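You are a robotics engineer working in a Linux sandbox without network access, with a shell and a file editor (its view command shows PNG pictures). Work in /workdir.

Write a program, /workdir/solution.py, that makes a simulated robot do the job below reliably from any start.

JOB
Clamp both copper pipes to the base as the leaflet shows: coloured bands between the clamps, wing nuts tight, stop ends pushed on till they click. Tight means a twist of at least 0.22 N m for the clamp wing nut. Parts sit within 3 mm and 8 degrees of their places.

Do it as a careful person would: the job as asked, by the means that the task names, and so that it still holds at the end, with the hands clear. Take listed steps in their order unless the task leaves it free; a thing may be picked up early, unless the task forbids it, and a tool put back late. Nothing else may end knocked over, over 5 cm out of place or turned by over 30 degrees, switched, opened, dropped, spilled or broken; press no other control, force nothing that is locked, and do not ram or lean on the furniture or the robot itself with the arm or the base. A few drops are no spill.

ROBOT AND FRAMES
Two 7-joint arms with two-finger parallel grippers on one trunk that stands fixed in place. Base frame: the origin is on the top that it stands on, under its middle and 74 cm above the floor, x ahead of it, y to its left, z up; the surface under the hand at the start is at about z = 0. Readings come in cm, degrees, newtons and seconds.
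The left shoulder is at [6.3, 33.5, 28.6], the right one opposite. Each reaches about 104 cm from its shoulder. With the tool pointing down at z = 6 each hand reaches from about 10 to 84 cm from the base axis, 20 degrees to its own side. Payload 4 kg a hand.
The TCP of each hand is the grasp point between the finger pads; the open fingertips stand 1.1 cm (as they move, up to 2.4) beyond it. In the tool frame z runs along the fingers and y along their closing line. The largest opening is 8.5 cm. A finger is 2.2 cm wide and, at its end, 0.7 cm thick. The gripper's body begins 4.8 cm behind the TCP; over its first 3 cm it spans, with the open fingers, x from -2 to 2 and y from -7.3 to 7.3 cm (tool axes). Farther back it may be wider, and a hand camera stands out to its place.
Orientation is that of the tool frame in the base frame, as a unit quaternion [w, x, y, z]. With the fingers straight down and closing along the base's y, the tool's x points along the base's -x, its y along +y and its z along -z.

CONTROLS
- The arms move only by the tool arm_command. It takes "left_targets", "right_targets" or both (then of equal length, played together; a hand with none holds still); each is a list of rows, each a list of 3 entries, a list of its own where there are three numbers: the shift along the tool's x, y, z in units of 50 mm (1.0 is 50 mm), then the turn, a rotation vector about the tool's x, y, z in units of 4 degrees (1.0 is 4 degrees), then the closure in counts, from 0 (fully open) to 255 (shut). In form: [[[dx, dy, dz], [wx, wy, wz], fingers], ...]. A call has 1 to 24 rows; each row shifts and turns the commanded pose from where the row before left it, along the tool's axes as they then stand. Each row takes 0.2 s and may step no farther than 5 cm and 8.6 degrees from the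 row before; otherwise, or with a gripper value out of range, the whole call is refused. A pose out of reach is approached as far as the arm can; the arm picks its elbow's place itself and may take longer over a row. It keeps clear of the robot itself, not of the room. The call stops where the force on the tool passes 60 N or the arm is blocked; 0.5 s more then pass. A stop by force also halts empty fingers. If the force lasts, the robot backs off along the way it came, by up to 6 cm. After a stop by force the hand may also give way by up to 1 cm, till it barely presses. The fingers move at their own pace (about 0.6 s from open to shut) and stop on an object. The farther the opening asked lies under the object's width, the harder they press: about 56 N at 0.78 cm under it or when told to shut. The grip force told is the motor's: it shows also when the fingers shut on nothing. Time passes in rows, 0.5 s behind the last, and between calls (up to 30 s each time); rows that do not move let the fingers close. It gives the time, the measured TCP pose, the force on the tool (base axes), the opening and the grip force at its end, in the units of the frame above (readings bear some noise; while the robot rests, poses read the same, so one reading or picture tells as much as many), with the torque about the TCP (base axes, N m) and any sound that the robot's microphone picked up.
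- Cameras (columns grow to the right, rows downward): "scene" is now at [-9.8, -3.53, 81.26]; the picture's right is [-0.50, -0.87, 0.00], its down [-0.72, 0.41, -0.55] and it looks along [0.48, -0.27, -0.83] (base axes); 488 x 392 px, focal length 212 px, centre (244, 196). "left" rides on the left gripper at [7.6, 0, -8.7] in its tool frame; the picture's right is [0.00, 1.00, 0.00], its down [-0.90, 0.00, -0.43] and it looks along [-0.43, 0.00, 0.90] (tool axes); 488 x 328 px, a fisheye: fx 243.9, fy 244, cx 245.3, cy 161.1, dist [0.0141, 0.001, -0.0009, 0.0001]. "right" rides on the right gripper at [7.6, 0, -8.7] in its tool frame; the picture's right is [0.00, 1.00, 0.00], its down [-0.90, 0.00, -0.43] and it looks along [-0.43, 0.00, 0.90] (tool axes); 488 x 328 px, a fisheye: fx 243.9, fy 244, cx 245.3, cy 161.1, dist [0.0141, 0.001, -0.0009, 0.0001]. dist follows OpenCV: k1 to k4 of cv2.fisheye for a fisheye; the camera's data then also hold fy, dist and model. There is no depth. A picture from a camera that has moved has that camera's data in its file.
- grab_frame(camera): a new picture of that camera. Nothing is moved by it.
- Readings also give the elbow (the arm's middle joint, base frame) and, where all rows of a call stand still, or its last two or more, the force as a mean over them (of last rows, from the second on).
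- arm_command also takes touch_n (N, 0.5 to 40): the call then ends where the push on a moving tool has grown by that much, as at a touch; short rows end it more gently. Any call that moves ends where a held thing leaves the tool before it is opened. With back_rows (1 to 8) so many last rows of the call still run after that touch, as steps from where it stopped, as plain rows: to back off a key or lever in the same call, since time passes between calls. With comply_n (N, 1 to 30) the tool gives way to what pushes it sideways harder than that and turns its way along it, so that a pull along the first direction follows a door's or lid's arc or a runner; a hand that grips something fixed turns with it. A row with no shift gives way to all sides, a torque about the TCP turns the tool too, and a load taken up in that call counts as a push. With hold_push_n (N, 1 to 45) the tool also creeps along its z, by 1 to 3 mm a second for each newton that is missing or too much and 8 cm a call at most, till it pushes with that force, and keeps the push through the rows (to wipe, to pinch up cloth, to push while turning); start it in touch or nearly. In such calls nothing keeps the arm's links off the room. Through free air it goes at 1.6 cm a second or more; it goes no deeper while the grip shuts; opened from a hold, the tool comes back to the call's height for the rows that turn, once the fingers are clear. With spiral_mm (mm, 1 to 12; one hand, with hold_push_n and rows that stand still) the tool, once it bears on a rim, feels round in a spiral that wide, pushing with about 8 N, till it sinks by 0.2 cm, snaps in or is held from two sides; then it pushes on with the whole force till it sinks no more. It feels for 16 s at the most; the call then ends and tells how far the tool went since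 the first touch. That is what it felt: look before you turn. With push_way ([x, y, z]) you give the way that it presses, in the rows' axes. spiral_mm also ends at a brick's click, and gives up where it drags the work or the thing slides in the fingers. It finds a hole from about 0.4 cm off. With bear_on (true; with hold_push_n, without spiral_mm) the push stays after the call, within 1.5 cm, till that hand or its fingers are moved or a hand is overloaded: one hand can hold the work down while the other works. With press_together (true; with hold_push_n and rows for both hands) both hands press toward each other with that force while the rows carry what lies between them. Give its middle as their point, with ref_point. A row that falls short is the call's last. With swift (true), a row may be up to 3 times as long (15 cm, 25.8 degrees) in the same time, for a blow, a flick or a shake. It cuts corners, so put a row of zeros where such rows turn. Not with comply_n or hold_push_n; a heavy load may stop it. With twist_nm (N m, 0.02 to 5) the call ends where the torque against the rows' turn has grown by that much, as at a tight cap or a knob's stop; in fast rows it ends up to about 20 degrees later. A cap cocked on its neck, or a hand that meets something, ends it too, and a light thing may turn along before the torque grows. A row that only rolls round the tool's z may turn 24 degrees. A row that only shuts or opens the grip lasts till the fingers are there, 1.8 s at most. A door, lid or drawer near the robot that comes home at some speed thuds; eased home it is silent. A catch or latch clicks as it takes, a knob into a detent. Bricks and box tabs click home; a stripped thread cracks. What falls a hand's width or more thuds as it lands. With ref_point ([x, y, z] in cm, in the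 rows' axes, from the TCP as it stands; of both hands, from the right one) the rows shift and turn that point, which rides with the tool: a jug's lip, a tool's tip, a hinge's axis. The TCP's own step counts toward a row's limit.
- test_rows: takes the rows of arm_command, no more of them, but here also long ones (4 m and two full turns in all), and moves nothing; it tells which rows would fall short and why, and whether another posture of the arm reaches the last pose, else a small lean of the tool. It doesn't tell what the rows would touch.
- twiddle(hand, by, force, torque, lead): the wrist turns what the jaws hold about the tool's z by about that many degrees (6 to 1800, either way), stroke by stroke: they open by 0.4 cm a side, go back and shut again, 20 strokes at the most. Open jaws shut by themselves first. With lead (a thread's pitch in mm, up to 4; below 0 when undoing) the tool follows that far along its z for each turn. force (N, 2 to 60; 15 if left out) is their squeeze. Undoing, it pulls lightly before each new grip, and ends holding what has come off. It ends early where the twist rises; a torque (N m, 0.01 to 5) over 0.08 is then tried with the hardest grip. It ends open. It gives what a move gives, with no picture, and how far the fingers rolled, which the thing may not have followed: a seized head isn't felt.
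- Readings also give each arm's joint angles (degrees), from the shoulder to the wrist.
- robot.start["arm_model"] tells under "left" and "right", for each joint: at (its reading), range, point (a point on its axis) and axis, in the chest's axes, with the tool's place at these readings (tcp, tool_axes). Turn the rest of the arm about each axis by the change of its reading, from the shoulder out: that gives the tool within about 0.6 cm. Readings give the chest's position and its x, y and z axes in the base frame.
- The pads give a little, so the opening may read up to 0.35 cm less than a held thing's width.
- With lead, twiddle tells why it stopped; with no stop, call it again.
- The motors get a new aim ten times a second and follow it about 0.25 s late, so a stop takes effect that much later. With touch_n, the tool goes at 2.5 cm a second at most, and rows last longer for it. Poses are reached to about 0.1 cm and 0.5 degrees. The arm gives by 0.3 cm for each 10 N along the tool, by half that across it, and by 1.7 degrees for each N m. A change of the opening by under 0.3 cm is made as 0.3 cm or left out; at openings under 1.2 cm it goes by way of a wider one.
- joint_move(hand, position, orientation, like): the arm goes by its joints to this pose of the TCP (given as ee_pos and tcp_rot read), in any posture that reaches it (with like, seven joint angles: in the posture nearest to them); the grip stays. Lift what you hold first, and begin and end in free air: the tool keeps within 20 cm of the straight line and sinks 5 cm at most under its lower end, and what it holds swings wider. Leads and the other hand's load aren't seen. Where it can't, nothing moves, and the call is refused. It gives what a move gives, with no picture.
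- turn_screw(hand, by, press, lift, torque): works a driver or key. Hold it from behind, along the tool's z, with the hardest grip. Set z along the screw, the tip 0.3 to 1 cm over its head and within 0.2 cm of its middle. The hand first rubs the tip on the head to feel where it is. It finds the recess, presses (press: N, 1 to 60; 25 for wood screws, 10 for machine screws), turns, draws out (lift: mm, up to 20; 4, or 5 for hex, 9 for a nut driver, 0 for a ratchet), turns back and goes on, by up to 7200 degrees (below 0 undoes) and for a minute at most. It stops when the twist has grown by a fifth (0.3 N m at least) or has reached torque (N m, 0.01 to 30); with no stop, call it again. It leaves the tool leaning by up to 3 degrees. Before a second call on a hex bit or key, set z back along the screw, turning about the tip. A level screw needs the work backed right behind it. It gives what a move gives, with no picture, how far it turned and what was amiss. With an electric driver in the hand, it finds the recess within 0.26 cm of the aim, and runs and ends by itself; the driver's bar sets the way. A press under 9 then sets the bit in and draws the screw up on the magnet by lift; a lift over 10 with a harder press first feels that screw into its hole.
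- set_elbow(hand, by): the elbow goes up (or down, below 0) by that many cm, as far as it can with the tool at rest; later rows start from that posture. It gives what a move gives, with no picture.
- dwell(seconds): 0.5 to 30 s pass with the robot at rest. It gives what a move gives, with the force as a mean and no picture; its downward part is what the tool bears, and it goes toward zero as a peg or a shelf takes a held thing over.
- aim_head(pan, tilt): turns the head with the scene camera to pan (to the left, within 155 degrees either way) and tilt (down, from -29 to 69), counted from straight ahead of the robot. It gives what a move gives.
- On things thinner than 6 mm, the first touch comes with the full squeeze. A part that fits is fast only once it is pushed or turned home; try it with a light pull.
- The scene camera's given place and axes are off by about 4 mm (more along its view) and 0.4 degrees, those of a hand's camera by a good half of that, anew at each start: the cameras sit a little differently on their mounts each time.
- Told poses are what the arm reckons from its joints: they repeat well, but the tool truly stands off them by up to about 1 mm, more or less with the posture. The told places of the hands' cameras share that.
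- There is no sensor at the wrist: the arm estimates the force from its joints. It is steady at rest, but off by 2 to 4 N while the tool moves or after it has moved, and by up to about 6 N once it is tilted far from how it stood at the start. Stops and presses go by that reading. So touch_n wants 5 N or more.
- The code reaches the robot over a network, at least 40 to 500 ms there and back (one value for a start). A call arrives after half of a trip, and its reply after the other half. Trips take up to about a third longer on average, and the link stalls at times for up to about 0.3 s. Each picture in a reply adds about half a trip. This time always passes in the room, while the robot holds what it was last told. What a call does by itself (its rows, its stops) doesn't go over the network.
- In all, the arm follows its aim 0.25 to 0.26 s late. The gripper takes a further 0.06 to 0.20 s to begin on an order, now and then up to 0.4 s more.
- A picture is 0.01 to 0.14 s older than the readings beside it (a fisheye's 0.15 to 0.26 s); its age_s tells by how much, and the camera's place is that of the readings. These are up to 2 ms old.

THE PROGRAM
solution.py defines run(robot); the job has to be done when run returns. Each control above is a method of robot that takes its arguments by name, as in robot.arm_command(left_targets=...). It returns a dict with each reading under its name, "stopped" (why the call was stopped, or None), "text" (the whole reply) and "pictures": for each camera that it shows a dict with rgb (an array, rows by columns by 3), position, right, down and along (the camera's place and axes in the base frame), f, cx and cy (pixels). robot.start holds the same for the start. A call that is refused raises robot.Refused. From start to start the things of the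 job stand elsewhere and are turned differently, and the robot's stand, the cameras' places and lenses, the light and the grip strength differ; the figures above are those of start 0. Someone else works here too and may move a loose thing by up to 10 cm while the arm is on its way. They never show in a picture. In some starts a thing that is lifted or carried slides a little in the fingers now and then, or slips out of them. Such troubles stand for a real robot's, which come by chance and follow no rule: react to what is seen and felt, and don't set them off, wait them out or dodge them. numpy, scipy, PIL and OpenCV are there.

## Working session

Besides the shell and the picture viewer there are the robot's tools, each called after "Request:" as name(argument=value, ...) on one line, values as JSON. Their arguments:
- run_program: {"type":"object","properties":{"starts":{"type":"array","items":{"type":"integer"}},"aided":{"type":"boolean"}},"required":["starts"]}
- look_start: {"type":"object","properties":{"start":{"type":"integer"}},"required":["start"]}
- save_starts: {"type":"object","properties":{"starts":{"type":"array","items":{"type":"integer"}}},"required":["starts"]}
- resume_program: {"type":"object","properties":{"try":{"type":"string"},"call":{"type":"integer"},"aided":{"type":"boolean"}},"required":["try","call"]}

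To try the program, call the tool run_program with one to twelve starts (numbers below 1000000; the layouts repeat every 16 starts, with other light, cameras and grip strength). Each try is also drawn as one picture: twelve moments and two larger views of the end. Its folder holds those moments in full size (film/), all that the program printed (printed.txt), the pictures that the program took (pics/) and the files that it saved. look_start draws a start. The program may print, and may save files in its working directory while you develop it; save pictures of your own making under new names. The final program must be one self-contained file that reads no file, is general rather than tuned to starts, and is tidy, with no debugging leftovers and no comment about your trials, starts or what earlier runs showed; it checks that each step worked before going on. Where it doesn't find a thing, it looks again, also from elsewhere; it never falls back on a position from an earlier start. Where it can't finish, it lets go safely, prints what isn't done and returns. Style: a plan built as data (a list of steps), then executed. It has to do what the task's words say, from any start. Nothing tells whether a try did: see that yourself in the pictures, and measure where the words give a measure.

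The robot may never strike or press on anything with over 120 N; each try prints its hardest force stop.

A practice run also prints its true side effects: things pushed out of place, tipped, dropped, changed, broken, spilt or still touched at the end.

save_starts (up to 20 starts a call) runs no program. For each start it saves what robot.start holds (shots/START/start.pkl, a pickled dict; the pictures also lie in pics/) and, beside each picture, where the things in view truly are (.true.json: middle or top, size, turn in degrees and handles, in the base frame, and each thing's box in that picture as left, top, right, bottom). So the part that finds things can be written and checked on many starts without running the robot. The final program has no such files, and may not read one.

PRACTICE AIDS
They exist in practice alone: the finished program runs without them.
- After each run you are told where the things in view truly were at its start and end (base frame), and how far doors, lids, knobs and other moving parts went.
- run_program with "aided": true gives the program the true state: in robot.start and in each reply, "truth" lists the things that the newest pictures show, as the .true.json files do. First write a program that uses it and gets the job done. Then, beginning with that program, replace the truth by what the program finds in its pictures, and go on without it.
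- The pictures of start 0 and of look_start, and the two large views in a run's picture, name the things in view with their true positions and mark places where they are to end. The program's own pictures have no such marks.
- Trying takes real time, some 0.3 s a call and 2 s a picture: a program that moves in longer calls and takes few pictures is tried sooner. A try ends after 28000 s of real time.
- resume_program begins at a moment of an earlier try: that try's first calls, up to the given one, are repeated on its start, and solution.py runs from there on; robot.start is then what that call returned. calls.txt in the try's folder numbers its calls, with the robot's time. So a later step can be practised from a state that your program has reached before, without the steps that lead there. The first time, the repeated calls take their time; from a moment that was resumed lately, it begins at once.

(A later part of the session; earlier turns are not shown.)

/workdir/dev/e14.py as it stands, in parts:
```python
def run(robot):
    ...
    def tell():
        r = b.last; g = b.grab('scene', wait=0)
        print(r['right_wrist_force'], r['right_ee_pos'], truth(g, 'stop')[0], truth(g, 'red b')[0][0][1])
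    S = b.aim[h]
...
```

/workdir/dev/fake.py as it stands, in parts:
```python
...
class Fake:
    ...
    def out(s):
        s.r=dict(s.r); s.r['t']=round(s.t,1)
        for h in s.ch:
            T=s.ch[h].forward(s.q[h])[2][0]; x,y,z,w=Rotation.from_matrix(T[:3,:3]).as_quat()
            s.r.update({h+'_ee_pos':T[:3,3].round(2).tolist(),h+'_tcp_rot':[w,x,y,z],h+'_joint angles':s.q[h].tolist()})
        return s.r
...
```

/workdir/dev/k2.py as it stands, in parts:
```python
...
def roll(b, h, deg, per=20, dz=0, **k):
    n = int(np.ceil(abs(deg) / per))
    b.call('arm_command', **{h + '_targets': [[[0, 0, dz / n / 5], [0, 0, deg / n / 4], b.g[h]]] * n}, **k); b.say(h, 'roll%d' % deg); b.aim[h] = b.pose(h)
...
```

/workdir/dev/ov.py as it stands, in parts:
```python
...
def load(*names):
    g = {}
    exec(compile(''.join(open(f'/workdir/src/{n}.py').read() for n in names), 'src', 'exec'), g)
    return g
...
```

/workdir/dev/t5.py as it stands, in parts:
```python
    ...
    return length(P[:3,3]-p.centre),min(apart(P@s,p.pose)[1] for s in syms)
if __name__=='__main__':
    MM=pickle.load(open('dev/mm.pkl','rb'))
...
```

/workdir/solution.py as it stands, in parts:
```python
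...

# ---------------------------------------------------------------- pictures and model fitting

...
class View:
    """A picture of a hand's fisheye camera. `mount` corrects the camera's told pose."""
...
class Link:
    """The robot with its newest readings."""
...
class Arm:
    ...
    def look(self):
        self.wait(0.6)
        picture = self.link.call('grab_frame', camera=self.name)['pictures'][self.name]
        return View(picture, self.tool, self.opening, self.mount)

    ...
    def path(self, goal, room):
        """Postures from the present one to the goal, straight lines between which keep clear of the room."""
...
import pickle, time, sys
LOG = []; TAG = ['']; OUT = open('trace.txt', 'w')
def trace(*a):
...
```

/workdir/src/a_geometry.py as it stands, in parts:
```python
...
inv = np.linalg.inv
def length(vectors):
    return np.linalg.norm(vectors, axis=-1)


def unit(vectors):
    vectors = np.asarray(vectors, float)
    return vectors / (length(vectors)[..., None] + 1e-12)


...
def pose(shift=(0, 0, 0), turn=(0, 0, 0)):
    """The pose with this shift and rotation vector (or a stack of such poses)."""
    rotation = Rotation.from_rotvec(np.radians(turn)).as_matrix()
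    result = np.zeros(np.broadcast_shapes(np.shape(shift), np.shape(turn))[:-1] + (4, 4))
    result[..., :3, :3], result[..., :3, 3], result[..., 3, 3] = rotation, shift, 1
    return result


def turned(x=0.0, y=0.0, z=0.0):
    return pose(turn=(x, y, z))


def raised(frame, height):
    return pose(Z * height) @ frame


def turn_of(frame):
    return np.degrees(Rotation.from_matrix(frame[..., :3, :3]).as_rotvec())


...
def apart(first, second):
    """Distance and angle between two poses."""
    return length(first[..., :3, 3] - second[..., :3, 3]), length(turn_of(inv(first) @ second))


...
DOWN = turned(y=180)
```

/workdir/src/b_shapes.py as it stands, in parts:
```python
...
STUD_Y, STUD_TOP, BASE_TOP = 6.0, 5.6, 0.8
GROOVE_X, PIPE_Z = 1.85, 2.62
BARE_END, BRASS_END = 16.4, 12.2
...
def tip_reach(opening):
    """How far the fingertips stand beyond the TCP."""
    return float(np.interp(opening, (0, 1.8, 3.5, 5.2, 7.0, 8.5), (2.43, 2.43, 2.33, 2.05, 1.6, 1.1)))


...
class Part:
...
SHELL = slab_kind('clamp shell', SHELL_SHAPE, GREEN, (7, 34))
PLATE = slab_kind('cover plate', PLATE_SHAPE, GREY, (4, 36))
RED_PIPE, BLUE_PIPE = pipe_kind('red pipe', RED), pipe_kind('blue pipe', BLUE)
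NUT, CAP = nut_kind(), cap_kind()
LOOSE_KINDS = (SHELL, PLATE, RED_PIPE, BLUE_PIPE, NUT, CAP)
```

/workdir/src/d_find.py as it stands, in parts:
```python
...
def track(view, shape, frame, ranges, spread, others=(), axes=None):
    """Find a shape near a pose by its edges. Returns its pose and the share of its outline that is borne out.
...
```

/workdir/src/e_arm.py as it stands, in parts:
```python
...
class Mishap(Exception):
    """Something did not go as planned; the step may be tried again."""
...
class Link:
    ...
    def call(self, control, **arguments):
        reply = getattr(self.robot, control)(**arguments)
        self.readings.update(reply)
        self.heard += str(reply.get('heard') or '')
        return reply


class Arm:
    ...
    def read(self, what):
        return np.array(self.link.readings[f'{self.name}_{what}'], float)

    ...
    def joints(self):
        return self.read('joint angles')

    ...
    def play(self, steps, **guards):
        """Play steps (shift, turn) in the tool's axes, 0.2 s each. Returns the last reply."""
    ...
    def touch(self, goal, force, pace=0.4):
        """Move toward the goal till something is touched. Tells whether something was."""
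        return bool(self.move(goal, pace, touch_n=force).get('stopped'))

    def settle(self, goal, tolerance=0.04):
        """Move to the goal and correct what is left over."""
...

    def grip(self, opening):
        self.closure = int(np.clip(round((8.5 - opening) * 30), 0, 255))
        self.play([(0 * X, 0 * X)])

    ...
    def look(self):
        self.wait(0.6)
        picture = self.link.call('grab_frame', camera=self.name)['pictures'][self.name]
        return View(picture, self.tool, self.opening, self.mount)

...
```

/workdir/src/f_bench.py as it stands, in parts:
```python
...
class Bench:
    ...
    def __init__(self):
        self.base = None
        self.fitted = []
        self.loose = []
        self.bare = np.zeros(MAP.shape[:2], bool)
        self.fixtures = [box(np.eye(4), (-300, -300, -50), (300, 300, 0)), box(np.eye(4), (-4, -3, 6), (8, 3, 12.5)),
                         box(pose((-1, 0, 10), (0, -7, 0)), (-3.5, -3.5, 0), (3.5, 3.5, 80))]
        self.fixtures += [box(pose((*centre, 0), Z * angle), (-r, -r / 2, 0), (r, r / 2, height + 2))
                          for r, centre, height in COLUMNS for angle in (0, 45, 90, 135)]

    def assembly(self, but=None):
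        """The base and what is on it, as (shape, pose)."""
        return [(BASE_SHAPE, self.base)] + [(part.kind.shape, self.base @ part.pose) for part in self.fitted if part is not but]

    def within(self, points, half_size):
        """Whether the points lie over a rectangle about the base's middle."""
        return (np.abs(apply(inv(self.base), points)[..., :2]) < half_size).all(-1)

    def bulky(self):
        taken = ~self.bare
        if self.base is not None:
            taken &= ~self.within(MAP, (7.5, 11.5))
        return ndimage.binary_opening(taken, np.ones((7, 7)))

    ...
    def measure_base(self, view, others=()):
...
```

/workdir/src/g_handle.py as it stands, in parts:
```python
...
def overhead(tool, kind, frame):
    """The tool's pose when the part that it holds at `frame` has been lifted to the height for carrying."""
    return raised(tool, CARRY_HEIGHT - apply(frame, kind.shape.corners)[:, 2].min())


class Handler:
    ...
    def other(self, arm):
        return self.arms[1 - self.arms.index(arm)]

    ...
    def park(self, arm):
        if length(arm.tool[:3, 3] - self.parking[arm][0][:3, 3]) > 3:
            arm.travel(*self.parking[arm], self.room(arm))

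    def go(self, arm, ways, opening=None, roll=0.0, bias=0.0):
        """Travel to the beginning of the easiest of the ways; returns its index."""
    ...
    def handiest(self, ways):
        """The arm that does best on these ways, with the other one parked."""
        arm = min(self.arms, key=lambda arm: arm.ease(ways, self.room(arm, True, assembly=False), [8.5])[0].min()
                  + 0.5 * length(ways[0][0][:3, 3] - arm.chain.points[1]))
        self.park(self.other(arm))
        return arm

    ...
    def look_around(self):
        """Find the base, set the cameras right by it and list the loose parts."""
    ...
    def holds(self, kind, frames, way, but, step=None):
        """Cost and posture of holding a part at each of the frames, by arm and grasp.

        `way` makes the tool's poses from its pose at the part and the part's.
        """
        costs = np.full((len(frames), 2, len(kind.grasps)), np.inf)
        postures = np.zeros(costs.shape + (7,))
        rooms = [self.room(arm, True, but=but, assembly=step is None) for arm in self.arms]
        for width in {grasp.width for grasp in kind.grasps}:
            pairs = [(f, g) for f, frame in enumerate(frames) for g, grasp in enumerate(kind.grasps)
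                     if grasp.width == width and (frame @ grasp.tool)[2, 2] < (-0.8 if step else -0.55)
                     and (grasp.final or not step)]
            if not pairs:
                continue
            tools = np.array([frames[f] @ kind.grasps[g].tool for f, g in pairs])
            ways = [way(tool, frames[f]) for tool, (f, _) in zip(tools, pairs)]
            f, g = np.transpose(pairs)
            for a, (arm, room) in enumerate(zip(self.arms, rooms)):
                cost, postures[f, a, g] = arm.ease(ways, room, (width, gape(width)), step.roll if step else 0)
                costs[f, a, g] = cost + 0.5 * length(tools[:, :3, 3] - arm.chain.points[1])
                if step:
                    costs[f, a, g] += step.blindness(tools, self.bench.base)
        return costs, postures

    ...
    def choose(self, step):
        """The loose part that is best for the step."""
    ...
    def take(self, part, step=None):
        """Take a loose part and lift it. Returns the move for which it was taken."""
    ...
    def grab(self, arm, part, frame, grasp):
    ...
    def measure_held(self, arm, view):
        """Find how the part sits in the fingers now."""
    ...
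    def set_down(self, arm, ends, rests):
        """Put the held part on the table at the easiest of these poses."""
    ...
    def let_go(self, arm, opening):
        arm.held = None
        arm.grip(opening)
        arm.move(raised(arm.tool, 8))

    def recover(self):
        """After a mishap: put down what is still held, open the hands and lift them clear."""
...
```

View /tmp/m.png

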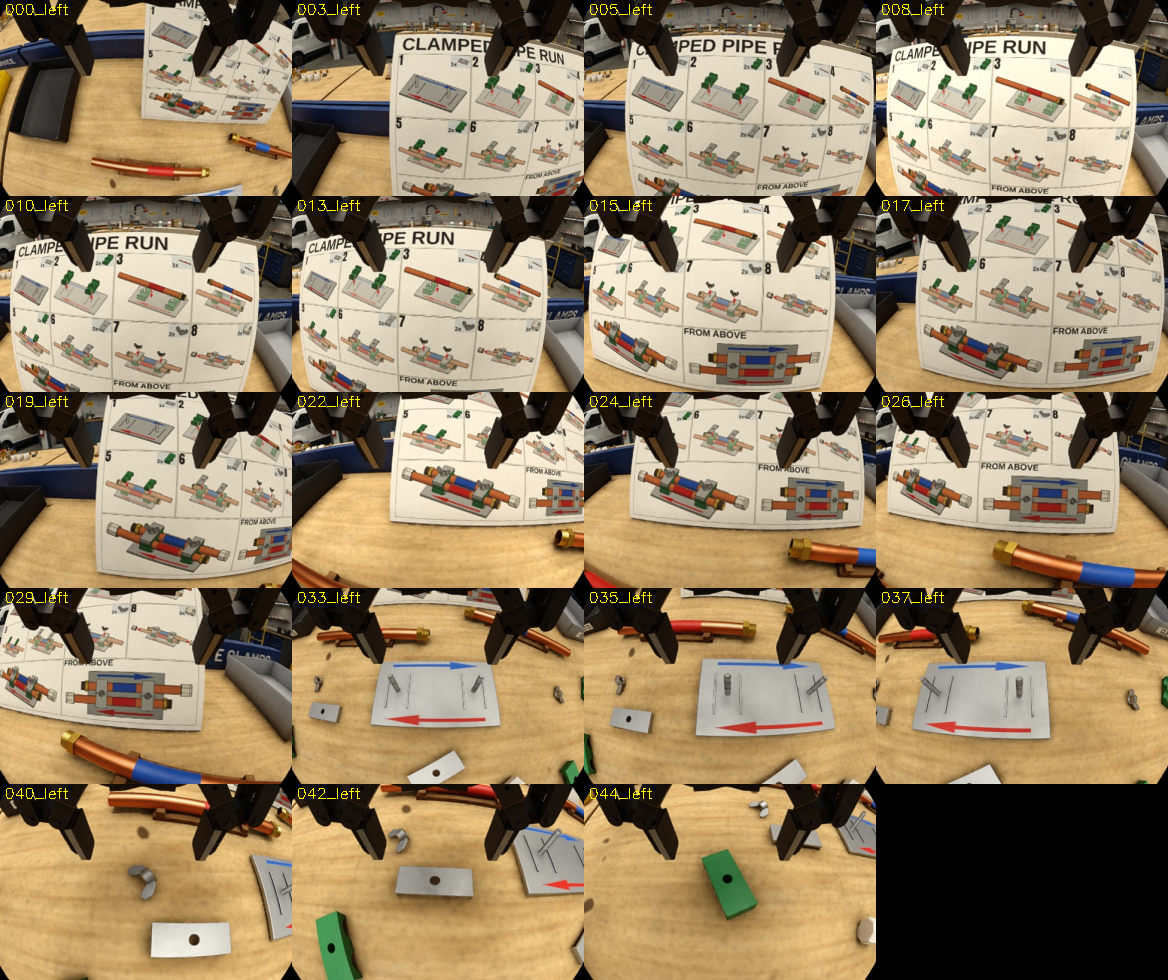

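```bash
cd /workdir && cat > src/h_job.py <<'EOF'


# ---------------------------------------------------------------- the job

NUT_START, NUT_HOME, NUT_GRIP_Z, PITCH = 5.5, 4.7, 5.15, 0.125
TIGHT = 0.36
CAP_HOME, CAP_DEPTH = 15.6, 2.2


@dataclass(eq=False)
class Step:
    """A step of the plan. A part goes to one of `places` from the offset `entry`, both in the base's frame."""
    text: str
    action: object
    kind: Kind = None
    places: list = ()
    entry: np.ndarray = None
    roll: float = 0.0

    def way(self, tool, at, base):
        """The tool's poses high over the entry, at the entry and at the place."""
        shift = pose(base[:3, :3] @ self.entry)
        return [overhead(shift @ tool, self.kind, shift @ at), shift @ tool, tool]

    def penalty(self, arm, tools, base):
        """The camera should be on the base's side. A stop end goes on from the arm's own side, as the other has to brace."""
        inward = base[:3, :3] @ unit(-self.places[0][:3, 3] * Y)
        if self.kind is CAP and inward[1] * arm.side > 0:
            return np.inf
        return 25 * (1 - tools[:, :3, 0] @ inward)


class Job(Handler):
    """The actions of the plan's steps."""

    def prepare(self, step):
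        self.look_around()

    def clear_site(self, step):
        """Move loose parts out from where the pipes and the hands have to go."""
        for _ in range(8):
            in_the_way = [part for part in self.bench.loose if part.score > 0.55 and self.bench.within(part.corners, SITE).any()]
            if not in_the_way:
                return
            move = self.take(in_the_way[0])
            self.set_down(move.arm, [move.end], [move.rest])
        raise Mishap('parts keep lying in the way')

    def fetch(self, step):
        """Take a part so that it can be fitted, if need be by way of the table. Returns the arm and the place."""
        part = self.choose(step)
        for _ in range(5):
            move = self.take(part, step)
            if move.rest is None:
                return move.arm, inv(self.bench.base) @ move.end
            self.measure_held(move.arm, move.arm.look())
            part = self.set_down(move.arm, [move.end], [move.rest])
        raise Mishap(f'the {step.kind.name} cannot be brought to lie as needed')

    def fitted_at(self, kind, place):
        return min((part for part in self.bench.fitted if part.kind is kind), key=lambda part: length(part.centre - place[:3, 3]))

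    def pipe_of(self, step):
        return self.fitted_at(RED_PIPE if step.places[0][0, 3] < 0 else BLUE_PIPE, step.places[0])

    def measure_fitted(self, view, part, others=()):
        """Find a part of the assembly near where it should be; tells whether it was."""
        bench, long = self.bench, part.kind in (RED_PIPE, BLUE_PIPE)
        ranges = [(0.45, 0.15), (2.4 if long or part.kind is CAP else 0.45, 0.15), FIXED, FIXED, FIXED, (2, 1) if long else (16, 4)]
        frame, support = track(view, part.kind.shape, bench.base @ part.pose, ranges, (0.2, 0.2, 0.1, 0.3, 0.3, 2),
                               [*others, *bench.assembly(but=part)], bench.base)
        if support > 0.6:
            part.pose = inv(bench.base) @ frame
        return support > 0.6

    def aim(self, arm, step, place):
        """Look at the held part and its place. Returns the way by which it gets there."""
        bench, view = self.bench, arm.look()
        self.measure_held(arm, view)
        held = [(arm.held.kind.shape, view.tool @ arm.held.pose)]
        if step.kind is CAP:
            pipe = self.pipe_of(step)
            if not self.measure_fitted(view, pipe, held):
                raise Mishap("the pipe's end is not seen where it was")
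            place = pipe.pose @ pose(X * CAP_HOME)
        else:
            bench.measure_base(view, held)
        return step.way(bench.base @ place @ inv(arm.held.pose), bench.base @ place, bench.base)

    def line_up(self, arm, step, place):
        """Bring the held part to the entry of its place. Returns the tool's poses there and at the place."""
        at = self.bench.base @ place
        self.go(arm, [step.way(at @ inv(arm.held.pose), at, self.bench.base)], roll=step.roll)
        over, entry, tool = self.aim(arm, step, place)
        arm.move(over)
        for _ in range(4):
            arm.settle(entry)
            _, entry, tool = self.aim(arm, step, place)
            if np.less(apart(arm.tool, entry), (0.25, 3)).all():
                arm.settle(entry)
                return entry, tool
        raise Mishap(f'the {step.kind.name} does not keep still in the fingers')

    def feel_in(self, arm, step, place, short, force=7):
        """Push the held part gently toward its place, till it is within `short` of it. Returns the tool's pose at the place."""
        for attempt in range(4):
            entry, tool = self.line_up(arm, step, place)
            way = unit(tool[:3, 3] - entry[:3, 3])
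            arm.touch(pose(0.4 * way) @ tool, force)
            if (tool - arm.tool)[:3, 3] @ way > short and attempt:
                arm.play([(0 * X, 0 * X)], hold_push_n=10, spiral_mm=3, push_way=(way @ tool[:3, :3]).tolist())
            if (tool - arm.tool)[:3, 3] @ way < short:
                return tool
            arm.move(pose(way * ((entry - arm.tool)[:3, 3] @ way)) @ arm.tool)
        raise Mishap(f'the {step.kind.name} does not go to its place')

    def put_on(self, step):
        """Fit a shell, plate or pipe, and see that it sits right."""
        arm, place = self.fetch(step)
        for _ in range(3):
            self.feel_in(arm, step, place, 0.25)
            self.let_go(arm, min(8.5, arm.grasp.width + (0.6 if step.kind in (RED_PIPE, BLUE_PIPE) else 1.0)))
            part, view = Part(step.kind, place), arm.look()
            self.bench.measure_base(view, [(step.kind.shape, self.bench.base @ place)])
            if not self.measure_fitted(view, part):
                raise Mishap(f'the {step.kind.name} is not seen at its place')
            if np.less(apart(part.pose, place), (0.22, 6)).all():
                self.bench.fitted.append(part)
                return
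            self.grab(arm, part, self.bench.base @ part.pose, arm.grasp)
        raise Mishap(f'the {step.kind.name} does not stay at its place')

    # ---- wing nuts

    def start_nut(self, step):
        """Set a nut on its stud and turn it till the thread holds it against a light pull."""
        arm, place = self.fetch(step)
        for _ in range(4):
            self.feel_in(arm, step, place, 0.2, force=6)
            level = arm.tool[2, 3]
            arm.play([(0.15 * Z, 0 * X)])
            arm.roll(step.roll, 12, PITCH * step.roll / 360)
            arm.play([(-0.15 * Z, 0 * X)] * 3 + [(0 * X, 0 * X)] * 2)
            if arm.tool[2, 3] < level + 0.08:
                arm.play([(0.25 * Z, 0 * X)])
                self.bench.fitted.append(Part(NUT, inv(self.bench.base) @ arm.tool @ arm.held.pose))
                self.let_go(arm, 5.2)
                return
            arm.move(raised(arm.tool, 4))
        raise Mishap('the wing nut does not catch its thread')

    def tighten(self, step):
        """Turn a nut down by half turns, the fingers beside its wings, till it is tight."""
        bench, nut = self.bench, self.fitted_at(NUT, step.places[0])

        def tools():
            wings = turn_of(bench.base @ nut.pose)[2]
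            hub = bench.base @ pose((*step.places[0][:2, 3], NUT_GRIP_Z + tip_reach(0)))
            return [pose(hub[:3, 3], Z * (wings + side)) @ DOWN for side in (90, -90)]

        ways = [[raised(tool, 7), tool] for tool in tools()]
        arm = self.handiest(ways)
        arm.grip(5.2)
        side = self.go(arm, ways)
        bench.measure_base(arm.look())
        arm.settle(raised(tools()[side], 2))
        if arm.touch(tools()[side], 10):
            raise Mishap('the fingers met something on their way to the wing nut')
        arm.settle(tools()[side])
        stroke = np.clip(90 - arm.chain.spin * arm.joints[6], 10, 220)
        for _ in range(20):
            free = arm.twist()
            arm.grip(0)
            if arm.opening < 1.2:
                bench.fitted.remove(nut)
                raise Mishap('the wing nut is not on its stud')
            before = arm.tool
            across = arm.opening > 2.2
            tight = not across and arm.roll(stroke, 9, twist_nm=0.45).get('stopped') and self.draw_up(arm, free)
            nut.pose = nut.pose @ turned(z=-turn_of(inv(before) @ arm.tool)[2])
            arm.grip(5.2)
            if tight:
                nut.pose[2, 3] = NUT_HOME
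                self.let_go(arm, 5.2)
                return
            arm.roll(-90 if across else -180, 18)
            stroke = np.clip(90 - arm.chain.spin * arm.joints[6], 10, 220)
        raise Mishap('the wing nut does not get tight')

    def draw_up(self, arm, free):
        """Turn on in small steps till the twist, read at rest, shows the nut tight. Tells whether it did."""
        for _ in range(8):
            if abs(arm.twist() - free) > TIGHT:
                return True
            arm.roll(7, 4)
        return False

    # ---- stop ends

    def brace(self, arm, pipe):
        """Stand an arm's fingertips against the pipe's brass end. Returns the step that takes them off again."""
        end = self.bench.base @ pipe.pose @ pose((-BRASS_END - 1.1, 0, -1.1))
        back = pose(-0.9 * end[:3, 0])
        tools = [end @ turned(y=lean) @ DOWN @ turned(z=half_turn) @ pose(Z * -tip_reach(0))
                 for lean in (0, -12) for half_turn in (0, 180)]
        arm.grip(0.8)
        tool = tools[self.go(arm, [[raised(back @ tool, 8), tool] for tool in tools], bias=np.repeat((0, 20), 2))]
        if arm.touch(back @ tool, 10) or not arm.touch(inv(back) @ tool, 6, pace=0.15):
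            raise Mishap("the bracing fingers do not meet the pipe's end where they should")
        arm.move(pose(0.25 * end[:3, 0]) @ arm.tool)

    def shove(self, arm, way, limit):
        """Push along `way` till a click is heard or the force reaches the limit, then ease off. Tells whether it clicked."""
        start, sent, self.link.heard = arm.tool, 0.0, ''
        rest, step = arm.read('wrist_force'), 0.2 * way @ start[:3, :3]
        while sent < 7 and not self.link.heard and (rest - arm.read('wrist_force')) @ way < limit:
            arm.play([(step, 0 * X)] * 2 + [(0 * X, 0 * X)] * 2)
            sent += 0.4
        slack = sent - (arm.tool - start)[:3, 3] @ way
        arm.play([(step * -slack, 0 * X)] * 5)
        return 'snap' in self.link.heard or 'click' in self.link.heard

    def push_on(self, step):
        """Set a stop end on its pipe and push it home, while the other hand braces the pipe."""
        arm, place = self.fetch(step)
        pipe, helper = self.pipe_of(step), self.other(arm)
        self.feel_in(arm, step, place, CAP_DEPTH - 0.3, force=8)
        self.brace(helper, pipe)
        way = -(self.bench.base @ pipe.pose)[:3, 0]
        clicked = self.shove(arm, way, 42)
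        helper.move(pose(2 * way) @ helper.tool, pace=0.5)
        helper.move(raised(helper.tool, 8))
        cap = Part(CAP, inv(self.bench.base) @ arm.tool @ arm.held.pose, float(clicked))
        self.let_go(arm, 4.4)
        self.bench.fitted.append(cap)
        self.park(helper)

    def stand_clear(self, step):
        for arm in self.arms:
            self.park(arm)


def make_plan():
    """The leaflet's steps, in their order."""
    def on_studs(text, action, kind, height, turns, half_height, roll=0.0):
        entry = Z * (STUD_TOP + 0.6 + half_height - height)
        return [Step(f'{text} on stud {number}', action, kind, [pose((0, y, height)) @ turn for turn in turns], entry, roll)
                for number, y in ((1, -STUD_Y), (2, STUD_Y))]

    across = turned(z=90)
    pipes = [(RED_PIPE, pose((-GROOVE_X, 0, PIPE_Z), Z * 90)), (BLUE_PIPE, pose((GROOVE_X, 0, PIPE_Z), Z * -90))]
    nuts = on_studs('start a wing nut', Job.start_nut, NUT, NUT_START, [turned(z=45 * i) for i in range(4)], 0, 240)
    return [
        Step('find the base and the parts', Job.prepare),
        *on_studs('put a lower shell', Job.put_on, SHELL, 1.7, [across], 0.9),
        Step('clear the way for the pipes', Job.clear_site),
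        *[Step(f'lay the {kind.name} in the shells', Job.put_on, kind, [place], 2 * Z) for kind, place in pipes],
        *on_studs('put an upper shell', Job.put_on, SHELL, 3.55, [across @ DOWN], 0.9),
        *on_studs('put a cover plate', Job.put_on, PLATE, 4.25, [across], 0.5),
        *[step for nut in nuts for step in (nut, Step(nut.text.replace('start a', 'tighten the'), Job.tighten, NUT, nut.places))],
        Step('clear the way for the stop ends', Job.clear_site),
        *[Step(f'push a stop end onto the {kind.name}', Job.push_on, CAP, [place @ pose(X * CAP_HOME)], place[:3, 0] * (CAP_DEPTH + 0.7))
          for kind, place in pipes],
        Step('take the hands away', Job.stand_clear),
    ]


def run(robot):
    job, plan = Job(robot), make_plan()
    for number, step in enumerate(plan):
        for _ in range(6):
            try:
                step.action(job, step)
                break
            except (Mishap, robot.Refused) as mishap:
                print(f'{step.text}: {mishap}')
                job.recover()
        else:
            print('Not done:', '; '.join(step.text for step in plan[number:]))
            return
    print('Done.')
EOF
python3 - <<'EOF'
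import re
p='/workdir/src/g_handle.py'; s=open(p).read()
s=s.replace("step.blindness(tools, self.bench.base)","step.penalty(arm, tools, self.bench.base)")
open(p,'w').write(s)
p='/workdir/src/e_arm.py'; s=open(p).read()
s=s.replace('''    def grip(self, opening):
''','''    def roll(self, angle, pace, advance=0.0, **guards):
        """Turn the tool about its axis, `pace` degrees a step at most, and advance it along that axis."""
        count = int(np.ceil(abs(angle) / pace))
        return self.play([(Z * advance / count, Z * angle / count)] * count, **guards)

    def twist(self):
        """The torque about the vertical, as a mean of several readings at rest."""
        return np.mean([self.link.call('dwell', seconds=0.5)[f'{self.name}_ft_torque'][2] for _ in range(6)])

    def grip(self, opening):
''')
open(p,'w').write(s)
EOF
cat runs/020_start0/printed.txt | tail -30; cat runs/021_start0/printed.txt | tail -32; grep -h "Mz\|turn" runs/01[5-8]_start0/printed.txt | head -5; python3 -c "
import pickle; s=pickle.load(open('shots/0/start.pkl','rb')); print(s['arm_model']['left']['range'])"
```

```text
 l 475.8 [32.93, -12.04, 7.58] F [-1.1, 0.8, 0.6] [-0.11, 0.06, 0.05] o 1.63 56.4 [75, 45, 26, 89, -23, 52, -41] 
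[0.07, 0.07]
0 [0.26, 0.15] [-2.1, 3.0, 1.0] 172.8 1.56 174.0 -90.0 None
1 [0.27, 0.34] [0.5, 1.3, 0.5] 165.1 1.6 167.0 -90.0 None
2 [0.34, 0.04] [0.7, 0.0, 1.4] 157.0 1.6 161.0 -90.0 None
3 [0.43, 0.51] [-0.8, 0.6, 1.0] 149.0 1.63 155.0 -90.0 None
4 [0.52, 0.45] [-1.5, 0.9, 1.5] 141.0 1.68 155.0 -90.0 None
5 [0.19, 0.12] [-0.3, 1.6, 0.0] 132.9 1.68 155.0 -90.0 None
6 [0.57, 0.28] [-0.8, 0.5, 0.0] 125.0 1.68 154.0 -90.0 None
7 [0.41, 0.36] [-0.6, 0.9, 3.1] 117.1 1.68 146.0 -90.0 None
8 [0.69, 0.53] [-0.6, 0.6, 0.8] 109.3 1.68 139.0 -90.0 None
9 [0.66, 0.48] [1.2, -1.5, 1.8] 101.6 1.68 131.0 -90.0 None
10 [0.88, 0.7] [1.1, 0.3, 1.2] 93.7 1.68 123.0 -90.0 None
11 [0.84, 0.92] [1.0, 2.8, 1.2] 85.7 1.68 116.0 -92.0 None
12 [0.67, 0.67] [3.0, -1.6, 1.6] 77.5 1.68 107.0 -98.0 None
13 [0.61, 0.51] [1.6, 3.3, 2.4] 69.6 1.68 99.0 -105.0 None
jump[53, 28, 1, 109, -1, 43, -141] l 530.5 [31.18, 0.44, 11.94] err [0.05, 0.04, -0.01] 0.2 F [-0.7, 0.8, 1.4] [-0.18, 0.01, 0.06] o 3.04 55.6 [54, 28, 2, 109, -1, 43, -141] 
mv l 531.5 [31.12, 0.45, 3.93] err [-0.01, 0.05, -0.02] 0.2 F [0.0, -0.4, 0.8] [0.09, 0.04, 0.03] o 3.04 56.0 [54, 37, 2, 113, -2, 30, -140] 
exact1 l 534.0 [31.12, 0.44, 3.93] err [-0.01, 0.04, -0.02] 0.2 F [0.2, -0.7, 0.5] [0.11, 0.13, 0.13] o 3.04 55.6 [54, 37, 2, 113, -2, 30, -140] 
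    red banded pipe [31.1, -15.9, 2.6] 78.0 90 
    pipe stop end [31.1, 0.4, 2.6] -54.0 90 
    pipe stop end [17.3, -29.1, 1.5] 124.0 90 
grip r 537.0 [24.97, -62.0, 30.0] F [0.3, 0.6, -2.6] [0.05, 0.06, -0.12] o 0.77 0.1 [-53, 6, 5, 101, -1, 72, -122] 
jump[-57, 24, -49, 135, 3, 32, -82] r 540.3 [31.09, -32.49, 11.56] err [-0.04, 0.01, 0.03] 0.2 F [1.5, -2.1, -0.3] [0.32, 0.32, -0.08] o 0.77 0.0 [-58, 25, -50, 135, 4, 32, -83] 
mv r 541.5 [31.08, -32.46, 3.51] err [-0.05, 0.04, -0.02] 0.1 F [-1.1, 0.2, 1.7] [0.08, -0.04, -0.11] o 0.77 0.1 [-43, 37, -33, 140, 13, 13, -88] 
mv r 545.5 [31.1, -31.92, 3.49] err [-0.03, -0.42, -0.04] 0.2 F [-0.7, -1.2, 1.4] [0.12, -0.16, -0.08] o 0.77 0.2 [-42, 37, -32, 140, 12, 12, -88] ["stopped in row 9 (right hand): the force on the tool changed by as much as was asked; the commanded pose now lies on the row's line, as far along as the tool got"]
    red banded pipe [31.1, -15.9, 2.6] 62.0 90 
    clamp base [33.0, -18.0, 2.8] -90.0 0 
0 [31.09, 0.22, 3.9] [0.6, 0.2, 0.6] -1.2 [31.1, 0.2, 2.6] -15.9 None None
1 [31.1, -0.01, 3.91] [1.3, 0.2, 0.3] -1.1 [31.1, 0.0, 2.6] -15.9 None None
2 [31.11, -0.32, 3.91] [0.5, 1.2, 0.5] -1.2 [31.1, -0.3, 2.6] -15.9 None None
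3 [31.1, -0.55, 3.93] [0.5, 1.2, 0.6] -1.2 [31.1, -0.5, 2.6] -15.9 None None
4 [31.09, -0.83, 3.93] [-0.4, 2.4, 0.1] -1.3 [31.1, -0.8, 2.6] -15.9 None None
5 [31.09, -0.87, 3.94] [-0.1, 4.7, 0.7] -1.2 [31.1, -0.9, 2.6] -15.9 None None
6 [31.07, -0.94, 3.93] [-0.6, 8.3, 1.7] -1.5 [31.1, -0.9, 2.6] -15.9 None None
7 [31.09, -1.02, 3.93] [-1.3, 11.1, 2.6] -1.9 [31.1, -1.0, 2.6] -15.9 None None
8 [31.09, -1.37, 3.93] [-0.6, 8.9, 1.9] -2.1 [31.1, -1.4, 2.6] -15.9 None None
9 [31.09, -1.62, 3.93] [-0.4, 9.8, 2.0] -2.3 [31.1, -1.6, 2.6] -15.9 None None
10 [31.09, -1.64, 3.94] [-1.1, 13.7, 3.3] -2.7 [31.1, -1.6, 2.6] -15.9 None None
11 [31.1, -1.73, 3.94] [-1.5, 16.6, 3.9] -3.1 [31.1, -1.7, 2.6] -15.9 None None
12 [31.11, -1.76, 3.94] [-2.1, 19.6, 5.1] -3.7 [31.1, -1.7, 2.6] -16.0 None None
13 [31.12, -1.87, 3.93] [-2.5, 21.2, 5.8] -5.3 [31.1, -1.8, 2.6] -16.0 None None
14 [31.1, -1.97, 3.96] [-1.8, 23.5, 6.3] -6.5 [31.1, -1.9, 2.6] -16.1 None None
15 [31.12, -2.09, 3.95] [-1.9, 24.9, 6.6] -8.0 [31.1, -2.1, 2.6] -16.2 None None
16 [31.11, -2.21, 3.95] [-2.4, 28.2, 7.9] -10.0 [31.1, -2.2, 2.6] -16.3 None None
17 [31.13, -2.28, 3.95] [-2.2, 30.5, 8.9] -11.6 [31.1, -2.3, 2.6] -16.4 None None
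18 [31.11, -2.42, 3.94] [-2.8, 32.9, 9.8] -14.0 [31.1, -2.4, 2.6] -16.5 None None
19 [31.11, -2.87, 3.94] [-2.2, 28.8, 9.1] -15.3 [31.1, -2.9, 2.6] -16.5 None None
turn0 l 373.1 [32.93, -12.16, 8.13] F [-0.5, -3.7, 0.6] [0.2, 0.11, 0.07] o 3.88 54.1 [35, 52, -45, 87, 40, 59, 0] 
turn1 l 382.0 [32.89, -11.98, 8.05] F [-3.6, 3.6, 2.6] [-0.11, 0.14, 0.04] o 3.88 54.8 [45, 46, -25, 87, 22, 52, 13] 
turn2 l 390.7 [32.89, -12.03, 8.0] F [-1.0, 1.5, 0.4] [-0.24, 0.08, 0.08] o 3.88 54.4 [64, 43, 8, 88, -7, 49, -61] ['stopped in row 6 (left hand): the torque grew by the amount asked; the commanded pose is now the measured one']
turn0 l 375.4 [32.74, -12.01, 8.1] F [-4.2, 0.4, 0.8] [-0.02, -0.02, 0.05] o 3.88 54.2 [26, 63, -68, 86, 60, 73, 78] 
turn1 l 383.9 [32.81, -12.02, 8.07] F [-5.4, 3.2, 3.2] [-0.16, 0.05, 0.12] o 3.88 54.7 [43, 46, -28, 87, 25, 53, 102] 
[[-175.0, 175.0], [-126.0, 126.0], [-175.0, 175.0], [2.0, 145.0], [-175.0, 175.0], [-117.0, 117.0], [-175.0, 175.0]]
```

```bash
cd /workdir && df -h . | tail -1 && du -sh runs && cat > dev/log.py <<'EOF'


# ---- development only: logging
import pickle, time, sys, base64, zlib, traceback
REPLIES = []; STATES = {}; OUT = open('trace.txt', 'w'); CALLS = [0]; NOW = {}
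def trace(*a):
    print(f"{CALLS[0]:4d} {NOW.get('t', 0):6.1f}", *a, file=OUT); OUT.flush()
def rnd(v, n=2): return (np.round(np.asarray(v, float), n) + 0).tolist()
def pz(T): return f'{rnd(T[:3, 3])}{rnd(turn_of(T), 0)}'
def dz(A, B): return f'{rnd(B[:3, 3] - A[:3, 3])}{rnd(turn_of(B @ inv(A)), 1)}'
_call = Link.call
def logged_call(self, control, **k):
    CALLS[0] += 1
    try: r = _call(self, control, **k)
    except self.robot.Refused as e:
        REPLIES.append((control, k, str(e))); trace('   REFUSED', control, str(e)[:200]); raise
    NOW.update(r)
    REPLIES.append((control, k, {**r, 'pictures': {c: {a: b for a, b in p.items() if a != 'rgb'} for c, p in (r.get('pictures') or {}).items()}}))
    if r.get('stopped') or r.get('heard'): trace('   *', control, str(r.get('stopped'))[:70], r.get('heard') or '')
    return r
Link.call = logged_call
def hook(cls, name, before=None, after=None):
    f = getattr(cls, name)
    def g(*a, **k):
        t = time.process_time(); b = before(*a, **k) if before else None
        r = f(*a, **k)
        s = after(r, b, *a, **k) if after else None
        t = time.process_time() - t
        if s: trace(' ', name, s, f'cpu {t:.0f}' if t > 3 else '')
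        return r
    setattr(cls, name, g)
def part_text(p): return f'{p.kind.name.split()[-1]} {rnd(p.centre, 1)} up{rnd(p.pose[2, :3], 1)} {p.score:.2f}'
def true_near(word, at):
    T = [t for t in NOW.get('truth') or [] if word in t['name']]
    if not T: return ''
    t = min(T, key=lambda t: length(np.subtract(t['centre'], at[:3, 3])))
    return f"TRUE {t['centre']} {t['yaw']} {t['tilt']}"
def word(kind): return {'red pipe': 'red b', 'blue pipe': 'blue b', 'stop end': 'stop'}.get(kind.name, kind.name.split()[-1])
SUPPORT = [0]
_track = track
def track(*a, **k):
    r = _track(*a, **k); SUPPORT[0] = round(r[1], 2); return r
hook(Handler, 'look_around', after=lambda r, b, s: f'base {pz(s.bench.base)} mounts {[pz(a.mount) for a in s.arms]}\n      ' + '\n      '.join(part_text(p) for p in s.bench.loose))
hook(Handler, 'choose', after=lambda r, b, *a: part_text(r))
hook(Handler, 'inspect', after=lambda r, b, s, arm, p: f'{arm.name} {part_text(r)} moved {rnd(apart(r.pose, p.pose), 1)} {true_near(word(r.kind), r.pose)}')
hook(Handler, 'take', after=lambda m, b, *a: f'{m.arm.name} lean {np.degrees(np.arccos(-(m.start @ m.grasp.tool)[2, 2].clip(-1, 1))):.0f} open {m.arm.opening} q{rnd(m.arm.joints, 0)} ' + ('final' if m.rest is None else f'stage {rnd(m.end[:3, 3], 0)}'))
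hook(Handler, 'measure_held', before=lambda s, arm, v: arm.held.pose, after=lambda r, b, s, arm, v: f'{dz(b, arm.held.pose)} s{SUPPORT[0]} at {rnd((v.tool @ arm.held.pose)[:3, 3])} {true_near(word(arm.held.kind), v.tool @ arm.held.pose)}')
hook(Bench, 'measure_base', before=lambda s, *a: s.base, after=lambda r, b, s, *a: f'{dz(b, s.base)} s{SUPPORT[0]} at {rnd(s.base[:3, 3])}')
hook(Handler, 'set_down', after=lambda r, *a: part_text(r))
hook(Handler, 'search', after=lambda r, *a: 'found')
hook(Handler, 'recover', before=lambda s: trace('  RECOVER', traceback.format_exc().strip().split('\n')[-1], [l.split(' in ')[-1] for l in traceback.format_exc().split('\n') if 'File' in l and ' in g' != l[-5:]]))
hook(Job, 'measure_fitted', before=lambda s, v, p, *a: p.pose, after=lambda r, b, s, v, p, *a: f'{r} {dz(b, p.pose)} s{SUPPORT[0]} {true_near(word(p.kind), s.bench.base @ p.pose)}')
hook(Job, 'feel_in', after=lambda r, b, s, arm, *a, **k: f'{dz(r, arm.tool)} F{rnd(arm.read("wrist_force"), 0)} q{rnd(arm.joints, 0)}')
hook(Arm, 'twist', after=lambda r, b, a: f'{r:.2f} z{a.tool[2, 3]:.2f} F{rnd(a.read("wrist_force"), 0)} o{a.opening} q{rnd(a.joints, 0)}')
hook(Job, 'brace', after=lambda r, b, s, arm, p: f'{pz(arm.tool)} F{rnd(arm.read("wrist_force"), 0)} q{rnd(arm.joints, 0)}')
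hook(Job, 'shove', before=lambda *a: len(REPLIES), after=lambda r, b, s, arm, way, limit: f'{r} ' + ' '.join(f"{np.dot(x[2][arm.name + '_ee_pos'], way):.2f}:{-np.dot(x[2][arm.name + '_wrist_force'], way):.0f}/{np.dot(x[2][s.other(arm).name + '_wrist_force'], way):.0f}" for x in REPLIES[b:]))
KINDS = {k.name: k for k in LOOSE_KINDS}
def dump(job):
    b = job.bench; P = lambda L: [(p.kind.name, p.pose.copy(), p.score) for p in L]
    return dict(call=CALLS[0], base=b.base, fitted=P(b.fitted), loose=P(b.loose), bare=np.packbits(b.bare), fixtures=b.fixtures, mounts=[a.mount for a in job.arms], closures=[a.closure for a in job.arms])
def restore(job, s):
    b = job.bench; P = lambda L: [Part(KINDS[k], T, c) for k, T, c in L]
    b.base, b.fitted, b.loose, b.fixtures = s['base'], P(s['fitted']), P(s['loose']), s['fixtures']
    b.bare = np.unpackbits(s['bare'])[:b.bare.size].reshape(b.bare.shape) > 0
    for a, m, c in zip(job.arms, s['mounts'], s['closures']): a.mount, a.closure = m, c
RESUME = None; STOP = None
_make_plan, _run = make_plan, run
def make_plan():
    plan = _make_plan()
    for i, step in enumerate(plan):
        def action(job, st, i=i, f=step.action):
            NOW['job'] = job
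            if RESUME and i == RESUME['step'] and i not in STATES: restore(job, RESUME)
            STATES.setdefault(i, dict(dump(job), step=i)); trace(f'STEP {i}', st.text, f'cpu {time.process_time():.0f}')
            f(job, st)
        step.action = action
    return plan[RESUME['step'] if RESUME else 0:STOP]
def run(robot):
    if RESUME: robot.start = {**RESUME['start'], **robot.start}
    start = {k: v for k, v in robot.start.items() if k != 'pictures'}
    try: _run(robot)
    finally:
        trace('END', f'cpu {time.process_time():.0f}')
        pickle.dump(dict(start=start, replies=REPLIES, states=STATES, resume=RESUME), open('log.pkl', 'wb'))
EOF
cat > build.py <<'EOF'
# build.py [final] | [stop=N] [from=RUN:STEP] [extra.py ...]
import sys, glob, pickle, base64, zlib
src = ''.join(open(f).read() for f in sorted(glob.glob('/workdir/src/[a-z]_*.py')))
args = sys.argv[1:]
if 'final' not in args:
    src += open('/workdir/dev/log.py').read()
    for a in args:
        if a.startswith('stop='): src += f'STOP = {a[5:]}\n'
        elif a.startswith('from='):
            run, step = a[5:].split(':'); L = pickle.load(open(f'/workdir/runs/{run}/log.pkl', 'rb')); s = L['states'][int(step)]
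            s['start'] = {k: v for k, v in L['start'].items() if k != 'truth'}
            before = L['resume']['total'] if L['resume'] else 0
            s['total'] = before + s['call']
            print('resume at call', s['total'], 't', L['replies'][s['call'] - 1][2].get('t'))
            src += f'RESUME = pickle.loads(zlib.decompress(base64.b64decode({base64.b64encode(zlib.compress(pickle.dumps(s)))!r})))\n'
        else: src += open(a).read()
open('/workdir/solution.py', 'w').write(src); compile(src, 'solution.py', 'exec'); print(len(src.split('\n')), 'lines')
EOF
cat > dev/replay.py <<'EOF'
# replay a run offline with the present sources: from replay import *; S, job = replay('027_start0', step=3, until=120)
import sys, os, glob, pickle, numpy as np, cv2, types
def sources(own=None):
    os.makedirs('/tmp/rp', exist_ok=True); cwd = os.getcwd(); os.chdir('/tmp/rp')
    src = open(own).read() if own else ''.join(open(f).read() for f in sorted(glob.glob('/workdir/src/[a-z]_*.py'))) + open('/workdir/dev/log.py').read()
    open('/tmp/rp/sol.py', 'w').write(src)
    m = types.ModuleType('sol'); sys.modules['sol'] = m; exec(compile(src, '/tmp/rp/sol.py', 'exec'), m.__dict__); os.chdir(cwd); return m
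class Halt(BaseException): pass
def load(run): return pickle.load(open(f'/workdir/runs/{run}/log.pkl', 'rb'))
def pictures(run, L):
    """call index -> png"""
    files = sorted(glob.glob(f'/workdir/runs/{run}/pics/*.png'), key=lambda f: int(os.path.basename(f).split('_')[0]))
    files = [f for f in files if not os.path.basename(f).startswith('000')]
    idx = [i for i, (c, k, r) in enumerate(L['replies']) if c == 'grab_frame']
    return dict(zip(idx, files[len(files) - len(idx):]))
def reply(L, P, i):
    r = dict(L['replies'][i][2])
    if i in P: r['pictures'] = {c: dict(p, rgb=cv2.imread(P[i])[..., ::-1].copy()) for c, p in r['pictures'].items()}
    return r
def replay(run, step=None, until=None, S=None, show=True):
    S = S or sources(); L = load(run); P = pictures(run, L)
    if show: S.OUT = sys.stdout
    class Robot:
        class Refused(Exception): pass
        def __getattr__(s, name):
            def f(**k):
                i = S.CALLS[0] - 1
                if i >= len(L['replies']) or (until and i >= until): raise Halt('end')
                if L['replies'][i][0] != name: raise Halt(f'diverged at {i + 1}: {name} for {L["replies"][i][0]}')
                if isinstance(L['replies'][i][2], str): raise s.Refused(L['replies'][i][2])
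                return reply(L, P, i)
            return f
    R = Robot(); R.start = dict(L['start']); S.RESUME = L['resume']
    if step:
        S.RESUME = dict(L['states'][step], start=L['start']); S.CALLS[0] = S.RESUME['call']
        for c, k, r in L['replies'][:S.CALLS[0]]:
            if not isinstance(r, str): R.start.update(r)
    os.chdir('/tmp/rp')
    try: S.run(R)
    except Halt as h: print('halt:', h)
    finally: os.chdir('/workdir')
    return S, S.NOW.get('job')
def view_at(S, run, call, L=None, mount=None):
    """the View of the last picture taken at or before this call"""
    L = L or load(run); P = pictures(run, L); i = max(j for j in P if j < call); r = reply(L, P, i); h = L['replies'][i][1]['camera']
    R = dict(L['start'])
    for c, k, x in L['replies'][:i + 1]:
        if not isinstance(x, str): R.update(x)
    T = S.pose(R[h + '_ee_pos'], np.degrees(S.Rotation.from_quat(np.roll(R[h + '_tcp_rot'], -1)).as_rotvec()))
    if mount is None: mount = L['states'][max(L['states'])]['mounts'][h == 'right']
    return S.View(r['pictures'][h], T, R[h + '_opening'], mount)
if __name__ == '__main__':
    replay(sys.argv[1], *map(int, sys.argv[2:]))
EOF
python3 build.py stop=4 && head -5 runs/026_start3/calls.txt && ls runs/026_start3/pics | head
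```

```text
/dev/vda        252G  1.9G   80G   3% /
477M	runs
1764 lines
1 2.5 s joint_move
2 5.0 s joint_move
3 7.3 s joint_move
4 14.6 s joint_move
5 15.8 s dwell
000_left.json
000_left.png
000_right.json
000_right.png
000_scene.json
000_scene.png
008_left.json
008_left.png
012_left.json
012_left.png
```

Request:
run_program(starts=[0], aided=true)

```text
start 0: the program ran to its end; ended at 415 s after 218 calls; force stops 0; side effects: none; picture: runs/027_start0/film.png
truly, at the start (base frame, cm): clamp shell middle [12.1, -13.3, 0.9], turned 170.0 degrees; clamp shell middle [21.2, 11.6, 0.9], turned -66.0 degrees; clamp cover plate middle [28.6, 2.2, 0.5], turned -2.0 degrees; clamp shell middle [33.4, -55.0, 0.9], turned -123.0 degrees; clamp shell middle [15.3, -42.8, 0.9], turned -63.0 degrees; clamp cover plate middle [20.8, -18.2, 0.5], turned 31.0 degrees; red banded pipe middle [45.6, -2.4, 1.9], turned -96.0 degrees; blue banded pipe middle [47.8, -38.0, 1.9], turned -110.0 degrees; clamp wing nut middle [34.5, 6.7, 0.6], turned -150.0 degrees; clamp wing nut middle [32.3, -43.1, 0.6], turned 5.0 degrees; pipe stop end middle [14.6, -5.9, 1.5], turned 73.0 degrees; pipe stop end middle [17.3, -29.1, 1.5], turned 124.0 degrees; blue pipe holder middle [47.7, -38.3, 0.8], turned -110.0 degrees; red pipe holder middle [45.6, -2.1, 0.8], turned -96.0 degrees; grey parts bin middle [64.0, -66.0, 3.0], turned -90.0 degrees; pipe run leaflet middle [67.2, -21.6, 13.3], turned -94.0 degrees
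truly, at the end (base frame, cm): clamp shell middle [12.1, -13.3, 0.9], turned 170.0 degrees; clamp shell middle [21.2, 11.6, 0.9], turned -66.0 degrees; clamp cover plate middle [28.6, 2.2, 0.5], turned -2.0 degrees; clamp shell middle [29.8, -67.8, 0.9], turned 120.0 degrees; clamp shell middle [15.3, -42.8, 0.9], turned -63.0 degrees; clamp cover plate middle [20.8, -18.2, 0.5], turned 31.0 degrees; red banded pipe middle [45.6, -2.4, 1.9], turned -96.0 degrees; blue banded pipe middle [47.8, -38.0, 1.9], turned -110.0 degrees; clamp wing nut middle [34.5, 6.7, 0.6], turned -150.0 degrees; clamp wing nut middle [32.3, -43.1, 0.6], turned 5.0 degrees; pipe stop end middle [14.6, -5.9, 1.5], turned 73.0 degrees; pipe stop end middle [17.3, -29.1, 1.5], turned 124.0 degrees; grey parts bin middle [64.0, -66.0, 3.0], turned -90.0 degrees; blue pipe holder middle [47.7, -38.3, 0.8], turned -110.0 degrees; scrap tray middle [30.0, 86.0, 1.5], turned -90.0 degrees
put a lower shell on stud 1: the clamp shell is not seen in the fingers as it should be
put a lower shell on stud 1: the clamp shell is not seen in the fingers as it should be
put a lower shell on stud 1: the clamp shell is not seen in the fingers as it should be
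put a lower shell on stud 1: the clamp shell is not seen in the fingers as it should be
put a lower shell on stud 1: the clamp shell is not seen in the fingers as it should be
put a lower shell on stud 1: the clamp shell is not seen in the fingers as it should be
Not done: put a lower shell on stud 1; put a lower shell on stud 2; clear the way for the pipes
```

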